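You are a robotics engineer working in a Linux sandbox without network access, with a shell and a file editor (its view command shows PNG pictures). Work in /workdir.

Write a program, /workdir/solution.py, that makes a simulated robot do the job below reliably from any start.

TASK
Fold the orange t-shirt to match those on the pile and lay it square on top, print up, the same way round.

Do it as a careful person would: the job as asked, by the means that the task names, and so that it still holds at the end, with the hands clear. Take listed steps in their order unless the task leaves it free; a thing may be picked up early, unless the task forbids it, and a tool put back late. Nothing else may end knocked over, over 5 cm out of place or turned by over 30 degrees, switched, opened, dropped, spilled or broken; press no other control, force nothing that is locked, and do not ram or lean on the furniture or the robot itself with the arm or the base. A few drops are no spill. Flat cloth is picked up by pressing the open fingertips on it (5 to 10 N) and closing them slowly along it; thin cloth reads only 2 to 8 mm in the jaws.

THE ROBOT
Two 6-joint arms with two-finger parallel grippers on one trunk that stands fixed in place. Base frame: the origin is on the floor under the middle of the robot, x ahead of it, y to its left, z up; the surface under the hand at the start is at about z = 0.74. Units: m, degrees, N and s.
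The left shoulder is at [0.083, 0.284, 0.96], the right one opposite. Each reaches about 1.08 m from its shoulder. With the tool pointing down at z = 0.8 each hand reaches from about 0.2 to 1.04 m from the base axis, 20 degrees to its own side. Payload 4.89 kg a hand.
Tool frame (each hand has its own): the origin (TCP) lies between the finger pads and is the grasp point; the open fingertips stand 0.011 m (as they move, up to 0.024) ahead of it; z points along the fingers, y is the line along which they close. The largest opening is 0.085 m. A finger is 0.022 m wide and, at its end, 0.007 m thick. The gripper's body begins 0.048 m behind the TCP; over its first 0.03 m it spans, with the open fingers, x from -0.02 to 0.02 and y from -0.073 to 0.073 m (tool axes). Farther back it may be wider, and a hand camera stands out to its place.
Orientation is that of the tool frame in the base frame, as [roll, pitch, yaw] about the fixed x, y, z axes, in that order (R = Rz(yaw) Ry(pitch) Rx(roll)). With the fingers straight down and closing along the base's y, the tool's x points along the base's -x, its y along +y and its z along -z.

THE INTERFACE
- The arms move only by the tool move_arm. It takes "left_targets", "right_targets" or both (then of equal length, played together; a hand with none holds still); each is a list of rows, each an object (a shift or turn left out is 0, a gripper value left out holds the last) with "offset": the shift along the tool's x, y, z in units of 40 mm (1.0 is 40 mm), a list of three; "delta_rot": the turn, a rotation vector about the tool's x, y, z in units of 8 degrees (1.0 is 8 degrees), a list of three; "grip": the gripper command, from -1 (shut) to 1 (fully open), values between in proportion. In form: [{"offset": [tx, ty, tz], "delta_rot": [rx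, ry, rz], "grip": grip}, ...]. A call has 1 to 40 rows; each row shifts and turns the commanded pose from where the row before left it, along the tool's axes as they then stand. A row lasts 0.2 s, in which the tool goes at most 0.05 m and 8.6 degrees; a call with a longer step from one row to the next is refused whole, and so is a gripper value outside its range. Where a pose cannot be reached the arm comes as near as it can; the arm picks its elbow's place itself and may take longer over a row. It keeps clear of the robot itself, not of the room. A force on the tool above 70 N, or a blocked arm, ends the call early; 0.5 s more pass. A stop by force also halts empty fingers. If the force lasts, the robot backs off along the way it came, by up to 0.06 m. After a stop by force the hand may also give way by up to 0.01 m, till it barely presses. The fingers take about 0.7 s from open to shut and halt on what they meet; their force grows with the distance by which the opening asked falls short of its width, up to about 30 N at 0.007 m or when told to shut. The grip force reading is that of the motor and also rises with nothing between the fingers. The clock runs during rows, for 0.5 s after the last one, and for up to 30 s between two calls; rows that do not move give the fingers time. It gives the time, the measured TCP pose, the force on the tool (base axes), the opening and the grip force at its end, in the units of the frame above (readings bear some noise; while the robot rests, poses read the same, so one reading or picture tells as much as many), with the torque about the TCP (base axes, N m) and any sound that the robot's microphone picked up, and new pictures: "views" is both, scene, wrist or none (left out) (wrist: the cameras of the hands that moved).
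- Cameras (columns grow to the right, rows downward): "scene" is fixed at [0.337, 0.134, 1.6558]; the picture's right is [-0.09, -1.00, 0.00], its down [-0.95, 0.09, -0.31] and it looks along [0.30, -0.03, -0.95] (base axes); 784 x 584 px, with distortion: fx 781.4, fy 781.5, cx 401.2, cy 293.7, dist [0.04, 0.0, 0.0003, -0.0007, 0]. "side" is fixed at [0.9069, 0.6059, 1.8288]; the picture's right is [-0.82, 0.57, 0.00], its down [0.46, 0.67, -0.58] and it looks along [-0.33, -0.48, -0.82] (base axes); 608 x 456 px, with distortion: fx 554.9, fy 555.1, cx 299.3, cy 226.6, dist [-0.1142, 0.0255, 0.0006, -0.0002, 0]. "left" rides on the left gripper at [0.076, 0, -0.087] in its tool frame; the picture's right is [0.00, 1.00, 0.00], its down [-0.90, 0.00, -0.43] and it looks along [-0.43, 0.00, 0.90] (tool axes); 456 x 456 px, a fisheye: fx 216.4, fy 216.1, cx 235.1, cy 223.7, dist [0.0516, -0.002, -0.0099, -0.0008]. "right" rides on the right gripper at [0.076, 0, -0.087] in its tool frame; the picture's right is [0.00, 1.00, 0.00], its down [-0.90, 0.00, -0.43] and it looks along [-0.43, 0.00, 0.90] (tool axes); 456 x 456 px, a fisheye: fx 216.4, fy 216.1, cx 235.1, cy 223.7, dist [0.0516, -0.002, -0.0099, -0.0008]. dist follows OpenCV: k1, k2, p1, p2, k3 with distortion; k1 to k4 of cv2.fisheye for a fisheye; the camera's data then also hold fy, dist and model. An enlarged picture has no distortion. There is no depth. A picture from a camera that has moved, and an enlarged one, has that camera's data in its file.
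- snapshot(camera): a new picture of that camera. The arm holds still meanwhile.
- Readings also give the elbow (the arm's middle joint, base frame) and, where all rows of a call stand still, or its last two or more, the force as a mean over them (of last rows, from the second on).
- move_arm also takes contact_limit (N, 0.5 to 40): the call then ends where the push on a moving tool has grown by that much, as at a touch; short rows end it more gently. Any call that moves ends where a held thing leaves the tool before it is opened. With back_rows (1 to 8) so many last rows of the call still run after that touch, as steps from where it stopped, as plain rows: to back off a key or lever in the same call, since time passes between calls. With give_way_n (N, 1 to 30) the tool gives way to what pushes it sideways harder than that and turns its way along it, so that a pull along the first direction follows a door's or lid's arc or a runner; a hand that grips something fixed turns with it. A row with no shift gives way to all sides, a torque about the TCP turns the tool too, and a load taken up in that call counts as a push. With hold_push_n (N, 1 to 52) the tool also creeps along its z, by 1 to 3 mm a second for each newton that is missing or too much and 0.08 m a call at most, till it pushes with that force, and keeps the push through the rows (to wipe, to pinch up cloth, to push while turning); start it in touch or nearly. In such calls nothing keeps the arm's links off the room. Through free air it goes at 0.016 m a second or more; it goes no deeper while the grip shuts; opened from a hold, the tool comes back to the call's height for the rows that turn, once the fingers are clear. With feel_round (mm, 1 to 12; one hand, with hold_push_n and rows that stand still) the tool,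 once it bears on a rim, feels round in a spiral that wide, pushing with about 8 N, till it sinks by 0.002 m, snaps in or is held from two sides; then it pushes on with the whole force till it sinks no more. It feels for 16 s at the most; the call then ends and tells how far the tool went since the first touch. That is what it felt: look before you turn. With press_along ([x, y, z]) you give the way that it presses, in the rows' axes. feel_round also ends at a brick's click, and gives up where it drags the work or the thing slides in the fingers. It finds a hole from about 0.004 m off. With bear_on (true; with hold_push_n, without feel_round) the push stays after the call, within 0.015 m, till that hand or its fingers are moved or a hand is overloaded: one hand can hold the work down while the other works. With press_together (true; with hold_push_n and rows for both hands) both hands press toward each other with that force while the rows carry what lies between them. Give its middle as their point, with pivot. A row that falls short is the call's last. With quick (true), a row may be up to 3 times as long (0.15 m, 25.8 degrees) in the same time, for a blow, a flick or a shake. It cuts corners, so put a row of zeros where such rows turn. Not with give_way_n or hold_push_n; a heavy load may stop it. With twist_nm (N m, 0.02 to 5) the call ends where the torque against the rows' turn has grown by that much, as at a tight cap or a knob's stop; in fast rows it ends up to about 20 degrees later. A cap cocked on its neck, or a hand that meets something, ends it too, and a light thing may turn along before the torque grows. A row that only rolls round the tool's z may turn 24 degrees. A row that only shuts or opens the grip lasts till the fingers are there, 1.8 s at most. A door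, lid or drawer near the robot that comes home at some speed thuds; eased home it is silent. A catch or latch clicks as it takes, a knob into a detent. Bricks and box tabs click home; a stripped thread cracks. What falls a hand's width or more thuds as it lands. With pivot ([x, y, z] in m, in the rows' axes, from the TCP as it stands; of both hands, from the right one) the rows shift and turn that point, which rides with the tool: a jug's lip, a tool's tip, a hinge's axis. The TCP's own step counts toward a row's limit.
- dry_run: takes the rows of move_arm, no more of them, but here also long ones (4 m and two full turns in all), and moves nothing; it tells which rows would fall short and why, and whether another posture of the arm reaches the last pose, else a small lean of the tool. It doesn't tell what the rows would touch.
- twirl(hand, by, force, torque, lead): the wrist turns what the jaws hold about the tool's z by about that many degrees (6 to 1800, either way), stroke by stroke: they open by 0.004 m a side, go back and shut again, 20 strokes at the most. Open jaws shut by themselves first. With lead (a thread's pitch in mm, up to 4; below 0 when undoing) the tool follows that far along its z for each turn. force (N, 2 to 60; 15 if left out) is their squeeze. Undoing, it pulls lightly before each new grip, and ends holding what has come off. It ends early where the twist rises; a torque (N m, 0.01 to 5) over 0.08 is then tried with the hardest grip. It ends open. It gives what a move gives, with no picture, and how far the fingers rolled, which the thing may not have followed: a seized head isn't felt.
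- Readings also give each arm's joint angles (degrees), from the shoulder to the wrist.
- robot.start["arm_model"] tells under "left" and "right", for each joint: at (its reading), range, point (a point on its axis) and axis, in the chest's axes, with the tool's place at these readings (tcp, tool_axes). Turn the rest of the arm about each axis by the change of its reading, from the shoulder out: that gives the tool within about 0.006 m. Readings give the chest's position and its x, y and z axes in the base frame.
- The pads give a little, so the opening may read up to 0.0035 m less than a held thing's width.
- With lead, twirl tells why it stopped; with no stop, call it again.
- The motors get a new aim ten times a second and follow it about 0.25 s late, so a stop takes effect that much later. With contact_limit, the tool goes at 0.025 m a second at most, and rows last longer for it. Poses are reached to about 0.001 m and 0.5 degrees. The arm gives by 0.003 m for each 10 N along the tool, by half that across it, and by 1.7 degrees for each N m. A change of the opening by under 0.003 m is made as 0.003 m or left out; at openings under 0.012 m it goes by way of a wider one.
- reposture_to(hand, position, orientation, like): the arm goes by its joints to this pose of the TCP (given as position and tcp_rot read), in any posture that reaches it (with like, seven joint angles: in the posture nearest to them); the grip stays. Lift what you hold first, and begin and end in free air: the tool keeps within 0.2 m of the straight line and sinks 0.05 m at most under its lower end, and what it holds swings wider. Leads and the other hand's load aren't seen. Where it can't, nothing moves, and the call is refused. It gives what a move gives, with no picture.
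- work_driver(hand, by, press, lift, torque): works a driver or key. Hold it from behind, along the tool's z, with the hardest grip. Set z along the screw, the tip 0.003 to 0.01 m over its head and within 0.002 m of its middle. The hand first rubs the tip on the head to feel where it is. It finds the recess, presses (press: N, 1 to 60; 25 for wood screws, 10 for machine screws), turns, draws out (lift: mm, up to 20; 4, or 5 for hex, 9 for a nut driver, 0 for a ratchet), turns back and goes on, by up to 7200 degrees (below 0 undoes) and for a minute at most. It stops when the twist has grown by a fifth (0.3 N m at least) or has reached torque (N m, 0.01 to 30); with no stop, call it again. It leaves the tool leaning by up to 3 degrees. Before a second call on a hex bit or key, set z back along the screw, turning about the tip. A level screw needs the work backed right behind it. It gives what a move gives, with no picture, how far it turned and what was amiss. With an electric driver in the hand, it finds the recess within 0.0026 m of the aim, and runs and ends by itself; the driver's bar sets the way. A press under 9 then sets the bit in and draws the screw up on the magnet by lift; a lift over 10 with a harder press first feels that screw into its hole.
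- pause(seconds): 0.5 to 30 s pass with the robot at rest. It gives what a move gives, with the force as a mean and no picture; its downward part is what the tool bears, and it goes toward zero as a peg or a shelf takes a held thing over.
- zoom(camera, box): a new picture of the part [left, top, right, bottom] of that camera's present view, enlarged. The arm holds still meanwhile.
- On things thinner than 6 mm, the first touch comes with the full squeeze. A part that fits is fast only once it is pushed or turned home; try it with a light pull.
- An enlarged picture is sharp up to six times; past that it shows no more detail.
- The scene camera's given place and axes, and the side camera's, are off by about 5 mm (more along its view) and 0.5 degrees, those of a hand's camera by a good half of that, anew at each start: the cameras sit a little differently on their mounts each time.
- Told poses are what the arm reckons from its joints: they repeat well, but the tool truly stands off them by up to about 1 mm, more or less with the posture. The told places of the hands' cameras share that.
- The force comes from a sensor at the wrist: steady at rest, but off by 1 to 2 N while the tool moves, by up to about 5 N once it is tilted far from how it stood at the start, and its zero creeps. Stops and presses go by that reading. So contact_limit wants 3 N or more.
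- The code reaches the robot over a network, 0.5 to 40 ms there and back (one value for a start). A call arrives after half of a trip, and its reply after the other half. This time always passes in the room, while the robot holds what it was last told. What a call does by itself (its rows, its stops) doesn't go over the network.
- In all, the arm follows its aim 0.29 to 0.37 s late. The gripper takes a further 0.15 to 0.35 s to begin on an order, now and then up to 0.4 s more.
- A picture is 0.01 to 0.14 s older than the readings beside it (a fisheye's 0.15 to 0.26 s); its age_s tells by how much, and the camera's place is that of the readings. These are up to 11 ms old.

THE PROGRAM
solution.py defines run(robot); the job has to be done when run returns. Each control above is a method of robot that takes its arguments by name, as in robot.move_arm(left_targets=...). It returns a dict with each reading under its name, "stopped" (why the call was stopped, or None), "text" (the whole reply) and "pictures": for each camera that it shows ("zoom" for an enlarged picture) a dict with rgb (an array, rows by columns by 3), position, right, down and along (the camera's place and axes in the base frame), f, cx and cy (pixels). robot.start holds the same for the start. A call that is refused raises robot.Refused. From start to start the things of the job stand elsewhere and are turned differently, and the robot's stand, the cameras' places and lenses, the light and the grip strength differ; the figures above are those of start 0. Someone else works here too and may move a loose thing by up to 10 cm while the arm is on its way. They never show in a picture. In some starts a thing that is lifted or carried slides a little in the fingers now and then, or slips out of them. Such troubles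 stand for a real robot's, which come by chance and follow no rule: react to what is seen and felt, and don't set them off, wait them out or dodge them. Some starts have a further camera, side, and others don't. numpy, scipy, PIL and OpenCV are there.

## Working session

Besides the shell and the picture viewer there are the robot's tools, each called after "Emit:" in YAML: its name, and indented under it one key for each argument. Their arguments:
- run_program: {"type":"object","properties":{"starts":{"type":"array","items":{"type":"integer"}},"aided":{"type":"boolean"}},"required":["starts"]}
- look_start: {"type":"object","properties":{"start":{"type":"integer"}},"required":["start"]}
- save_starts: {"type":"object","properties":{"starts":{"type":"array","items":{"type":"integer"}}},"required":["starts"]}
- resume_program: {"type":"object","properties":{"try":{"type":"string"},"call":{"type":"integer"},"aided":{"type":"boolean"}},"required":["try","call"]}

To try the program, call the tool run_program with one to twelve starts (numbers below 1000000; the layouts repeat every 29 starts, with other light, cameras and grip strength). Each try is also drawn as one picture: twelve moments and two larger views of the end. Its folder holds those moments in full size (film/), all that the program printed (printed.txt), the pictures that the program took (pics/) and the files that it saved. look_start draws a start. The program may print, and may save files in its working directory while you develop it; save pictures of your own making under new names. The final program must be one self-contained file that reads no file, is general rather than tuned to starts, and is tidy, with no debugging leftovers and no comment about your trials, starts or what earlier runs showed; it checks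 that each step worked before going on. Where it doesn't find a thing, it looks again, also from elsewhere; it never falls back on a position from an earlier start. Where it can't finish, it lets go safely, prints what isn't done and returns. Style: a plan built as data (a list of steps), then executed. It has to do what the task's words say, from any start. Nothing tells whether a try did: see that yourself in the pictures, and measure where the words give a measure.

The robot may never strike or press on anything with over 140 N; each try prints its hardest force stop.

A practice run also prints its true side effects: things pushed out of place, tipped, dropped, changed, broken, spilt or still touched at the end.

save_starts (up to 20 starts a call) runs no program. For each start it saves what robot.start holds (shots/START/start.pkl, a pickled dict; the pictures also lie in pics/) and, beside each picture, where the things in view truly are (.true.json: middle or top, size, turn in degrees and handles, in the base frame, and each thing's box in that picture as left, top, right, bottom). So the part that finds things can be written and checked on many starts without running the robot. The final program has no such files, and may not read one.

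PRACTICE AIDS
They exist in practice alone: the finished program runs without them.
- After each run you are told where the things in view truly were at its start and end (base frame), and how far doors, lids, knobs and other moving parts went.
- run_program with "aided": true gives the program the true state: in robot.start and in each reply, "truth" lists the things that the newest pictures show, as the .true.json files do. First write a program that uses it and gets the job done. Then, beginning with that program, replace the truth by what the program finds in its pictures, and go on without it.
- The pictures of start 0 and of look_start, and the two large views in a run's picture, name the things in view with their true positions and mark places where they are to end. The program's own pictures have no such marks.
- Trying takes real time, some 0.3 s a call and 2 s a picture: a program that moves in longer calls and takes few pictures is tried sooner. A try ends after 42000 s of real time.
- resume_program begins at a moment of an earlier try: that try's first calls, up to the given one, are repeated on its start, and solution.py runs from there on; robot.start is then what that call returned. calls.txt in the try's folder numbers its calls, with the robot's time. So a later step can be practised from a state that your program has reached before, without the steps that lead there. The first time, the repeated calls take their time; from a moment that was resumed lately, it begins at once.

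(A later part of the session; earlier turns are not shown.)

View /workdir/view/a.jpg

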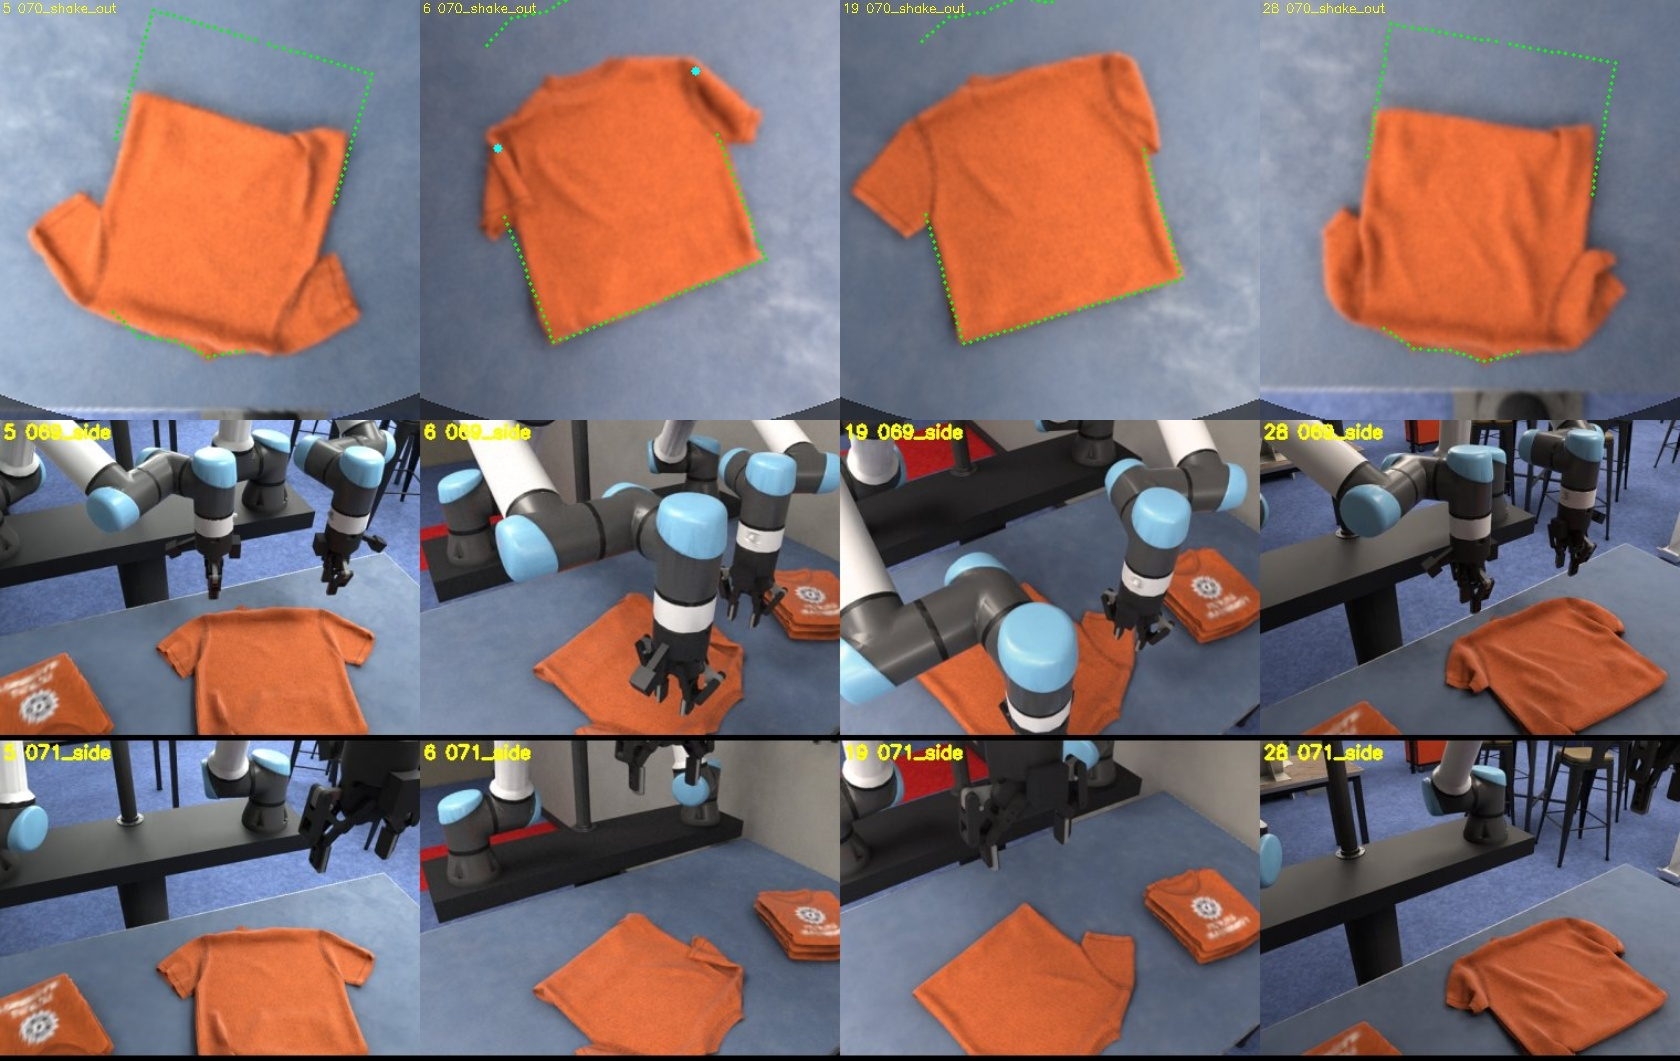

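```bash
cd /workdir; ls; ls src dev runs | head -150; wc -l src/*; cat src/a_motion.py
```

```text
dev
pics
runs
shots
solution.py
src
start0
view
dev:
build.py
cloth.py
e1.py
e2.py
e3.py
e4.py
emu.py
fake0.py
geo.py
go.py
heaps
jit.py
kin.py
lay.py
lib0.py
lib1.py
maps.py
mont.py
p1.py
p2.py
p3.py
render.py
sheet.py
t1.py
t2.py
t3.py
t4.py
t5.py
t6.py
t7.py
v1.py
v2.py
v3.py
x.py

runs:
003_start0
004_start0
004_start1
004_start13
004_start14
004_start2
004_start21
004_start24
004_start27
004_start28
004_start4
004_start6
004_start7
005_start0
005_start1
005_start12
005_start13
005_start17
005_start20
005_start21
005_start22
005_start24
005_start26
005_start27
005_start4
007_start0
007_start1
007_start10
007_start11
007_start2
007_start3
007_start4
007_start5
007_start6
007_start7
007_start8
007_start9
008_start13
008_start14
008_start15
008_start16
008_start18
008_start19
008_start21
008_start22
008_start23
008_start25
008_start26
008_start27
009_start0
009_start13
009_start14
009_start16
009_start19
009_start24
009_start26
009_start28
009_start4
009_start5
009_start6
009_start9

src:
a_motion.py
b_sight.py
c_job.py
v1.py
z_dev.py
  296 src/a_motion.py
  226 src/b_sight.py
  329 src/c_job.py
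   23 src/v1.py
   70 src/z_dev.py
  944 total
"""Fold the loose t-shirt like those on the pile and lay it square on top of them.

The shirt is hung from a tip, spread, laid flat with its print down, folded at the
sides and at the hem, and turned over onto the pile. PLAN, at the end, lists the steps.
Units are metres and degrees, in the base frame.
"""
from dataclasses import dataclass
from typing import Callable, NamedTuple, Optional

import cv2
import numpy as np
from scipy import ndimage
from scipy.spatial.transform import Rotation

HANDS = ("left", "right")
SIDE = {"left": 1, "right": -1}
OTHER = {"left": "right", "right": "left"}
TABLE_Z = 0.74


class Setback(Exception):
    """A step didn't work. `resume` names the step to go on from, if not the usual one."""

    def __init__(self, what, resume=None):
        super().__init__(what)
        self.resume = resume


def unit(vector):
    return np.asarray(vector, float) / np.linalg.norm(vector)


def heading(direction):
    return np.degrees(np.arctan2(direction[1], direction[0]))


def direction_of(angle):
    return np.array([np.cos(np.radians(angle)), np.sin(np.radians(angle))])


@dataclass(frozen=True)
class Frame:
    """Level shirt coordinates: v runs from the collar down, u across to the robot's left."""

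    origin: np.ndarray
    angle: float

    @property
    def along(self):
        return direction_of(self.angle)

    @property
    def across(self):
        return direction_of(self.angle + np.copysign(90, self.along[0]))

    def at(self, u, v):
        return self.origin + np.multiply.outer(u, self.across) + np.multiply.outer(v, self.along)

    def coords(self, xy):
        return (xy - self.origin) @ self.across, (xy - self.origin) @ self.along


# ---------------------------------------------------------------- the arms

FULL_OPENING = 0.085
CAMERA_IN_TOOL = np.array([0.076, 0, -0.087])
MAX_STRETCH = 0.808     # of upper arm and forearm together, with a little to spare
MAX_LEAN = 80
ROW_SHIFT, ROW_TURN = 0.048, 8.4
ROWS_PER_CALL = 16


class Goal(NamedTuple):
    """Where a hand is to be at the end of a leg; what is None stays as it is."""

    position: Optional[np.ndarray] = None
    rotation: Optional[Rotation] = None
    opening: Optional[float] = None


def arm_base(hand):
    return np.array([0.06, SIDE[hand] * 0.42, 0.96])


def in_reach(hand, position, rotation):
    fingers = rotation.apply([0, 0, 1])
    wrist = position - 0.242 * fingers - arm_base(hand)
    offset = np.degrees(np.arcsin(min(1, 0.134 / np.hypot(*wrist[:2]))))
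    out = np.append(direction_of(heading(wrist) + SIDE[hand] * offset), 0)
    forearm_end = wrist - 0.0997 * unit(np.cross(fingers, [-out[1], out[0], 0]))
    return np.hypot(forearm_end @ out, forearm_end[2]) <= MAX_STRETCH


def pointing_down(yaw):
    return Rotation.from_euler("xyz", [180, 0, 180 + yaw], degrees=True)


def leaned(rotation, angle, towards):
    """The rotation, turned so that the fingers point `angle` towards a level direction."""
    axis = np.array([towards[1], -towards[0], 0])
    return Rotation.from_rotvec(np.radians(angle) * axis) * rotation


def closing_yaw(hand, direction):
    """The yaw that shuts the jaws along a level line, with the camera on the outer side."""
    usual = -60 * SIDE[hand]
    return (heading(direction) - usual) % 180 - 90 + usual


def fingertip(opening):
    """How far the fingertips stand ahead of the TCP."""
    return np.interp(opening, [0, 0.02, 0.04, 0.06, 0.085], [0.0242, 0.0243, 0.0228, 0.019, 0.011])


def lowest_part(rotation, opening):
    """How far the hand reaches down below its TCP."""
    corners = np.array([[0.011, opening / 2 + 0.007, fingertip(opening)], [0.02, 0.073, -0.048]])
    up = rotation.inv().apply([0, 0, 1])
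    return np.max(corners[:, :2] @ np.abs(up[:2]) - corners[:, 2] * up[2])


def holding(hand, xy, z, rotation, floor=TABLE_Z):
    """The goal that has the fingertips at a place, leaning out as far as the reach asks."""
    outward = unit(xy - arm_base(hand)[:2])
    for lean in range(0, MAX_LEAN + 1, 2):
        turned = leaned(rotation, lean, outward)
        position = np.append(xy, z) - turned.apply([0, 0, fingertip(0)])
        position[2] = max(position[2], floor + 0.003 + lowest_part(turned, 0.03))
        if in_reach(hand, position, turned):
            return Goal(position, turned)
    return None


def parked(hand):
    return Goal(np.array([0.45, SIDE[hand] * 0.52, 1.15]), pointing_down(0), FULL_OPENING)


def viewing(hand, xy, height):
    """The goal that has the hand's camera over a place, leaning out as far as the reach asks."""
    outward = unit(xy - arm_base(hand)[:2])
    for lean in range(0, MAX_LEAN + 1, 3):
        tilt = leaned(Rotation.identity(), lean, outward)
        rotation = tilt * pointing_down(0)
        position = np.append(xy, TABLE_Z) + tilt.apply([0, 0, height]) - rotation.apply(CAMERA_IN_TOOL)
        if in_reach(hand, position, rotation):
            return Goal(position, rotation, FULL_OPENING)
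    return None


class Arms:
    """Moves the hands through goals in the base frame."""

    def __init__(self, robot):
        self.robot = robot
        self.reading = robot.start
        self.aim = {hand: self.measured(hand) for hand in HANDS}

    def measured(self, hand):
        rotation = Rotation.from_euler("xyz", self.reading[hand + "_tcp_rot"], degrees=True)
        return Goal(np.array(self.reading[hand + "_position"], float), rotation)

    def tip(self, hand):
        return self.aim[hand].position + self.aim[hand].rotation.apply([0, 0, fingertip(0)])

    def opening(self, hand):
        return self.reading[hand + "_gripper_width"]

    def shifted(self, hand, shift):
        return Goal(self.aim[hand].position + shift)

    def raised(self, hand, height):
        """A goal that much higher, drawn back along the fingers where the reach asks."""
        position, rotation, _ = self.aim[hand]
        position = position + [0, 0, height]
        inward = unit(arm_base(hand) - position) * [1, 1, 0]
        for _ in range(30):
            if in_reach(hand, position, rotation):
                break
            position = position + 0.005 * inward
        return Goal(position)

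    def rows(self, legs):
        """Each hand's rows for the legs, and the goals at which they end."""
        hands = [hand for hand in HANDS if any(hand in leg for leg in legs)]
        rows = {hand: [] for hand in hands}
        now = {hand: self.aim[hand] for hand in hands}
        for leg in legs:
            moves, count = {}, leg.get("rows", 1)
            for hand in hands:
                goal = leg.get(hand, Goal())
                if goal is None:
                    raise Setback(f"the {hand} hand can't reach where it has to go")
                start, turned, _ = now[hand]
                shift = np.zeros(3) if goal.position is None else goal.position - start
                turn = Rotation.identity() if goal.rotation is None else turned.inv() * goal.rotation
                moves[hand] = shift, turn.as_rotvec(), goal.opening
                size = max(np.linalg.norm(shift) / ROW_SHIFT, np.degrees(turn.magnitude()) / ROW_TURN)
                count = max(count, int(np.ceil(size / leg.get("pace", 1) - 1e-6)))
            for hand, (shift, turn, opening) in moves.items():
                start, turned, _ = now[hand]
                for _ in range(count):
                    row = {"offset": (turned.inv().apply(shift) / count / 0.04).tolist(),
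                           "delta_rot": (np.degrees(turn) / count / 8).tolist()}
                    if opening is not None:
                        row["grip"] = 2 * opening / FULL_OPENING - 1
                    rows[hand].append(row)
                    turned = turned * Rotation.from_rotvec(turn / count)
                now[hand] = Goal(start + shift, turned)
        return rows, now

    def move(self, *legs, **options):
        """Play legs, each {hand: Goal}, with "rows" (at least so many) and "pace" (up to 3).

        Tells whether a contact_limit ended the move; any other stop is a setback.
        """
        rows, ends = self.rows(legs)
        if any(leg.get("pace", 1) > 1 for leg in legs):
            options["quick"] = True
        count = len(next(iter(rows.values())))
        size = int(np.ceil(count / np.ceil(count / ROWS_PER_CALL)))
        for first in range(0, count, size):
            targets = {hand + "_targets": rows[hand][first:first + size] for hand in rows}
            try:
                self.reading = self.robot.move_arm(**targets, **options)
                stop = self.reading["stopped"]
            except self.robot.Refused as refusal:
                self.reading = self.robot.pause(seconds=0.5)
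                stop = f"a move was refused: {refusal}"
            if stop:
                self.aim.update({hand: self.measured(hand) for hand in rows})
                if "contact_limit" in options and "force" in stop:
                    return True
                raise Setback(stop)
        for hand, end in ends.items():
            in_the_air = end.position[2] > TABLE_Z + 0.1
            self.aim[hand] = end._replace(position=self.measured(hand).position) if in_the_air else end
        return False

    def check_grip(self, hands):
        empty = [hand for hand in hands if self.opening(hand) < 0.0004]
        if empty:
            raise Setback(f"no cloth in the {' and the '.join(empty)} hand")

    def park(self, hands=HANDS):
        """Take the hands up and out to their sides, open."""
        self.move({hand: self.raised(hand, max(0, 0.92 - self.tip(hand)[2])) for hand in hands},
                  {**{hand: parked(hand) for hand in hands}, "pace": 2})


@dataclass
class Bite:
    """A pinch: where the jaws meet, the line they shut along, and how much cloth lies there."""

    point: np.ndarray
    line: np.ndarray
    opening: float = 0.035
    thickness: float = 0.0
    other_lines: tuple = ()


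def bite_goal(hand, bite):
    """The goal with both open fingertips on the cloth, leaning about their line if need be."""
    for lean in range(0, 43, 3):
        for line in (bite.line, *bite.other_lines):
            towards = np.array([-line[1], line[0]])
            towards *= np.sign(towards @ (bite.point - arm_base(hand)[:2]))
            rotation = leaned(pointing_down(closing_yaw(hand, line)), lean, towards)
            position = np.append(bite.point, 0) - rotation.apply([0, 0, fingertip(bite.opening)])
            position[2] = TABLE_Z + bite.thickness + lowest_part(rotation, bite.opening)
            if in_reach(hand, position + [0, 0, 0.01], rotation):
                return Goal(position, rotation, bite.opening)
    raise Setback(f"the cloth lies out of the {hand} hand's reach")


def pinch(arms, bites):
    """Press the open fingertips on the cloth and shut them along it. Gives the hands' yaws."""
    goals = {hand: bite_goal(hand, bite) for hand, bite in bites.items()}

    def above(height):
        return {hand: goal._replace(position=goal.position - goal.rotation.apply([0, 0, height]))
                for hand, goal in goals.items()}

    arms.move({**above(0.11), "pace": 2})
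    arms.move(above(0.015), goals, {hand: Goal() for hand in goals},
              {hand: Goal(opening=0.013 + 2 * bites[hand].thickness) for hand in goals})
    grown = {hand: fingertip(0) - fingertip(bite.opening) for hand, bite in bites.items()}
    arms.move({hand: arms.shifted(hand, [0, 0, grown[hand] + 0.0005])._replace(opening=0) for hand in goals},
              {hand: Goal(opening=0) for hand in goals})
    arms.check_grip(goals)
    return {hand: closing_yaw(hand, goal.rotation.apply([0, 1, 0])) for hand, goal in goals.items()}


def let_go(arms, hands, opening=0.035):
    """Open the jaws and draw them up out of the cloth."""
    arms.move({hand: Goal(opening=opening) for hand in hands},
              {hand: arms.raised(hand, 0.09) for hand in hands})
```

```bash
cd /workdir; cat src/b_sight.py
```

```text
# ---------------------------------------------------------------- the pictures

# Half the outline of the flat shirt, as (u, v) from the middle between the neck's ends.
NECK, SHOULDER = (0.053, 0.0), (0.147, 0.045)
CUFF_TOP, CUFF_LOW = (0.267, 0.122), (0.208, 0.213)
ARMPIT, HEM = (0.169, 0.190), (0.168, 0.468)
DIAGONAL = np.hypot(CUFF_TOP[0] + HEM[0], HEM[1] - CUFF_TOP[1])


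def outline(*corners, spacing=0.01):
    """Points along a run of the shirt's edge and along its mirror image, as arrays u and v."""
    runs = [np.linspace(a, b, max(2, int(np.hypot(*np.subtract(a, b)) / spacing)), endpoint=False)
            for a, b in zip(corners, corners[1:])]
    u, v = np.vstack(runs).T
    return np.r_[u, -u], np.r_[v, v]


UPPER_EDGE = outline((0, 0.008), NECK, SHOULDER, CUFF_TOP, CUFF_LOW, ARMPIT)
BODY_EDGE = np.hstack([outline((0, 0.008), NECK, (0.11, 0.027)), outline((HEM[0], 0.27), HEM, (0, HEM[1]))])


def project(picture, points):
    """Column and row of points in a hand camera's fisheye picture, and their angle off its axis."""
    rays = points - np.asarray(picture["position"])
    x, y, z = (rays @ np.asarray(picture[axis]) for axis in ("right", "down", "along"))
    radius = np.hypot(x, y) + 1e-9
    angle = np.arctan2(radius, z)
    scale = angle * np.polyval([*picture["dist"][::-1], 1], angle ** 2) / radius
    return picture["f"] * x * scale + picture["cx"], picture["fy"] * y * scale + picture["cy"], angle


class Map:
    """A hand camera's picture redrawn as a square map of the level plane at height z."""

    def __init__(self, picture, middle, half, z, cell=0.002):
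        self.picture, self.z, self.cell = picture, z, cell
        self.corner = np.asarray(middle, float) - half
        count = int(2 * half / cell)
        self.xy = self.corner + cell * np.indices((count, count)).transpose(1, 2, 0)
        column, row, angle = project(picture, np.dstack([self.xy, np.full((count, count), z)]))
        right, down = (column - picture["cx"]) / picture["f"], (row - picture["cy"]) / picture["f"]
        clear_of_fingers = (down < 0.11) | (down < 0.45) & (np.abs(right) < 0.27)
        self.seen = (angle < 1.02) & (row > 1) & clear_of_fingers
        image = cv2.GaussianBlur(np.asarray(picture["rgb"], np.float32), (0, 0), 0.6)
        self.rgb = cv2.remap(image, column.astype(np.float32), row.astype(np.float32), cv2.INTER_LINEAR)
        red, green, blue = self.rgb.transpose(2, 0, 1)
        self.redness = (red - blue) / (red + green + blue + 20)
        self.orange = self.seen & (self.redness > 0.17) & (green > blue)

    def sample(self, layer, xy):
        cells = np.moveaxis((xy - self.corner) / self.cell, -1, 0)
        values = ndimage.map_coordinates(layer, cells.reshape(2, -1), output=float, order=1, mode="nearest")
        return values.reshape(cells.shape[1:])

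    def inside(self, points):
        """The cells within the convex hull of some points."""
        hull = cv2.convexHull(np.round((points - self.corner) / self.cell)[:, ::-1].astype(np.int32))
        return cv2.fillConvexPoly(np.zeros(self.seen.shape, np.uint8), hull, 1) > 0

    def cover(self, xy, z):
        """The cells that a convex thing hides, from the map's plane up to height z."""
        camera = np.asarray(self.picture["position"])
        top = camera[:2] + (xy - camera[:2]) * (camera[2] - self.z) / (camera[2] - z)
        return self.inside(np.vstack([xy, top]))


class Patch:
    """The biggest patch of cloth in a map, among the allowed cells."""

    def __init__(self, plane, allowed=True):
        self.plane = plane
        orange = ndimage.binary_opening(plane.orange & allowed)
        labels, count = ndimage.label(ndimage.binary_fill_holes(ndimage.binary_closing(orange, iterations=2)))
        sizes = np.bincount(labels.ravel())[1:] * plane.cell ** 2
        if count == 0 or sizes.max() < 0.008:
            raise Setback("the shirt isn't to be seen")
        self.mask = labels == sizes.argmax() + 1
        self.area = sizes.max()
        self.print_area = np.sum(ndimage.binary_erosion(self.mask, iterations=3) & ~orange) * plane.cell ** 2
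        self.points = plane.xy[self.mask]
        self.middle = self.points.mean(axis=0)
        depth = ndimage.distance_transform_edt(self.mask) - ndimage.distance_transform_edt(~self.mask)
        self.depth_map = (depth - 0.5 * np.sign(depth)) * plane.cell

    def depth(self, xy):
        """How far points lie inside the cloth's edge; below zero outside it."""
        return self.plane.sample(self.depth_map, xy)

    def edge(self, near, outward, within=0.04):
        """Where the cloth ends on a line through a point; None if it doesn't end nearby."""
        line = near + np.outer(np.arange(-within, within, 0.001), outward)
        inside = self.depth(line) > 0
        ends = np.flatnonzero(inside[:-1] & ~inside[1:])
        return line[ends[np.argmin(np.abs(ends - len(line) / 2))]] if len(ends) else None

    def tip(self, distances):
        """The tip where a measure of the cloth's points is greatest, and the way in from it."""
        point = self.points[distances > distances.max() - 0.003].mean(axis=0)
        nearby = self.points[np.linalg.norm(self.points - point, axis=1) < 0.05]
        return point, unit(nearby.mean(axis=0) - point)

    def fit(self, guess, edge, shift=0.06, turn=20):
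        """The frame near a guess that lays the shirt's edge on the cloth's, and the mean misfit."""
        u, v = edge
        for _ in range(4):
            steps = np.linspace(-1, 1, 9)
            pivot = guess.at(0, v.mean())
            shifts = shift * np.dstack(np.meshgrid(steps, steps)).reshape(-1, 2)
            frames = [Frame(pivot - v.mean() * direction_of(angle), angle) for angle in guess.angle + turn * steps]
            points = np.array([frame.at(u, v) for frame in frames])[:, None] + shifts[None, :, None]
            misfit = np.minimum(np.abs(self.depth(points)), max(0.015, shift / 2)).mean(axis=2)
            i, j = np.unravel_index(misfit.argmin(), misfit.shape)
            guess, shift, turn = Frame(frames[i].origin + shifts[j], frames[i].angle), shift / 3, turn / 3
        return guess, misfit.min()

    def sides(self, frame, v):
        """The least and the greatest u of the cloth at about v."""
        us, vs = frame.coords(self.points)
        us = us[np.abs(vs - v) < 0.006]
        if not len(us):
            raise Setback("the shirt is shorter than it should be")
        return us.min(), us.max()

    def ends(self, frame, u):
        """The least and the greatest v of the cloth at about u."""
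        us, vs = frame.coords(self.points)
        vs = vs[np.abs(us - u) < 0.006]
        if not len(vs):
            raise Setback("the shirt is narrower than it should be")
        return vs.min(), vs.max()


def print_pattern(angle, cell):
    """How pale the chest is round the print's gear, with the text towards `angle`."""
    count = int(0.1 / cell)
    xy = cell * (np.indices((2 * count + 1,) * 2).transpose(1, 2, 0) - count)
    u, v = Frame(np.zeros(2), angle).coords(xy)
    text = (np.abs(v - 0.052) < 0.008) & (np.abs(u) < 0.042) | (np.abs(v - 0.074) < 0.008) & (np.abs(u) < 0.061)
    pale = ndimage.gaussian_filter((np.hypot(u, v) < 0.034) + 0.6 * text, 0.003 / cell)
    chest = (np.abs(u) < 0.08) & (np.hypot(u, v) < 0.095)
    pale = (pale - pale[chest].mean()) * chest
    return (pale / np.sum(pale ** 2)).astype(np.float32)


def find_print(plane, angles):
    """The frame at the gear of the print that matches best, and how well it does (about 1)."""
    pale = np.where(plane.seen, np.clip(1 - plane.redness / 0.4, 0, 1), 1).astype(np.float32)
    ringed = ndimage.uniform_filter(plane.orange.astype(np.float32), int(0.15 / plane.cell)) > 0.5
    best = Frame(plane.corner, 0.0), 0.0
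    for angle in angles:
        match = cv2.filter2D(pale, -1, print_pattern(angle, plane.cell)) * ringed
        if match.max() > best[1]:
            best = Frame(plane.xy[np.unravel_index(match.argmax(), match.shape)], angle), match.max()
    return best


@dataclass
class Pile:
    """The pile: the frame at its middle, its size and the height of its top."""

    frame: Frame
    width: float
    length: float
    top: float

    def corners(self, margin=0.0):
        return self.frame.at(np.array([1, 1, -1, -1]) * (self.width / 2 + margin),
                             np.array([1, -1, -1, 1]) * (self.length / 2 + margin))

    def distance(self, xy):
        u, v = self.frame.coords(xy)
        return np.hypot(np.maximum(np.abs(u) - self.width / 2, 0), np.maximum(np.abs(v) - self.length / 2, 0))


def locate_pile(pictures):
    """The frame at the gear on the pile and its height, from the pictures of both hands."""
    guess = TABLE_Z + 0.06
    found = [find_print(Map(picture, (0.65, 0), 0.75, guess, 0.005), range(0, 360, 10)) for picture in pictures]
    (gear, match), seen_from = max(zip(found, pictures), key=lambda pair: pair[0][1])
    if match < 0.5:
        raise Setback("the pile isn't to be seen")
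    spots = [find_print(Map(picture, gear.origin, 0.2, guess), gear.angle + np.arange(-8, 9, 4))[0].origin
             for picture in pictures]
    cameras = [np.asarray(picture["position"]) for picture in pictures]
    slopes = [(spot - camera[:2]) / (camera[2] - guess) for spot, camera in zip(spots, cameras)]
    apart = slopes[0] - slopes[1]
    rise = (spots[0] - spots[1]) @ apart / (apart @ apart)
    return Frame(spots[0] - rise * slopes[0], gear.angle), guess + rise


def measure_pile(picture, near, top):
    """The pile as a picture from above shows it, near where it was thought to be."""
    gear, match = find_print(Map(picture, near.origin, 0.24, top), near.angle + np.arange(-30, 31, 3))
    if match < 0.5:
        raise Setback("the pile isn't where it was")
    gear, _ = find_print(Map(picture, gear.origin, 0.13, top, 0.001), gear.angle + np.arange(-3, 3.1, 1))
    plane = Map(picture, gear.origin, 0.2, top - 0.015)
    u, v = gear.coords(plane.xy)
    cloth = Patch(plane, (np.abs(u) < 0.14) & (np.abs(v) < 0.16))
    right, left = np.median([cloth.sides(gear, v) for v in np.linspace(-0.08, 0.04, 7)], axis=0)
    collar, fold = np.median([cloth.ends(gear, u) for u in np.linspace(-0.06, 0.06, 7)], axis=0)
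    return Pile(Frame(gear.at((left + right) / 2, (collar + fold) / 2), gear.angle), left - right, fold - collar, top)


def find_table(pictures, on_it):
    """The table's least and greatest (x, y): the first long straight edges round a point on it."""
    cell = 0.004
    planes = [Map(picture, on_it, 1.2, TABLE_Z, cell) for picture in pictures]
    middle = len(planes[0].seen) // 2
    bounds = np.array([on_it - 1.2, on_it + 1.2])
    for axis, width in ((0, 0.45), (1, 0.15)):
        band = slice(middle - int(width / cell), middle + int(width / cell))
        contrast = 0
        for plane in planes:
            bare = plane.seen & ~ndimage.binary_dilation(plane.orange, iterations=12)
            image = np.moveaxis(np.where(bare[..., None], np.log(plane.rgb + 10), np.nan), axis, 0)[:, band]
            step = np.ma.masked_invalid(np.roll(image, 1, axis=0) - np.roll(image, -1, axis=0))
            typical = np.abs(np.ma.median(step, axis=1).filled(0)) * (step.count(axis=1) > 30)
            contrast = np.maximum(contrast, typical.max(axis=1))
        for end, way in enumerate((-1, 1)):
            edges = np.flatnonzero(contrast[middle::way] > 0.1)
            if len(edges):
                bounds[end, axis] = on_it[axis] + way * (edges[0] + 1) * cell
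    return bounds
```

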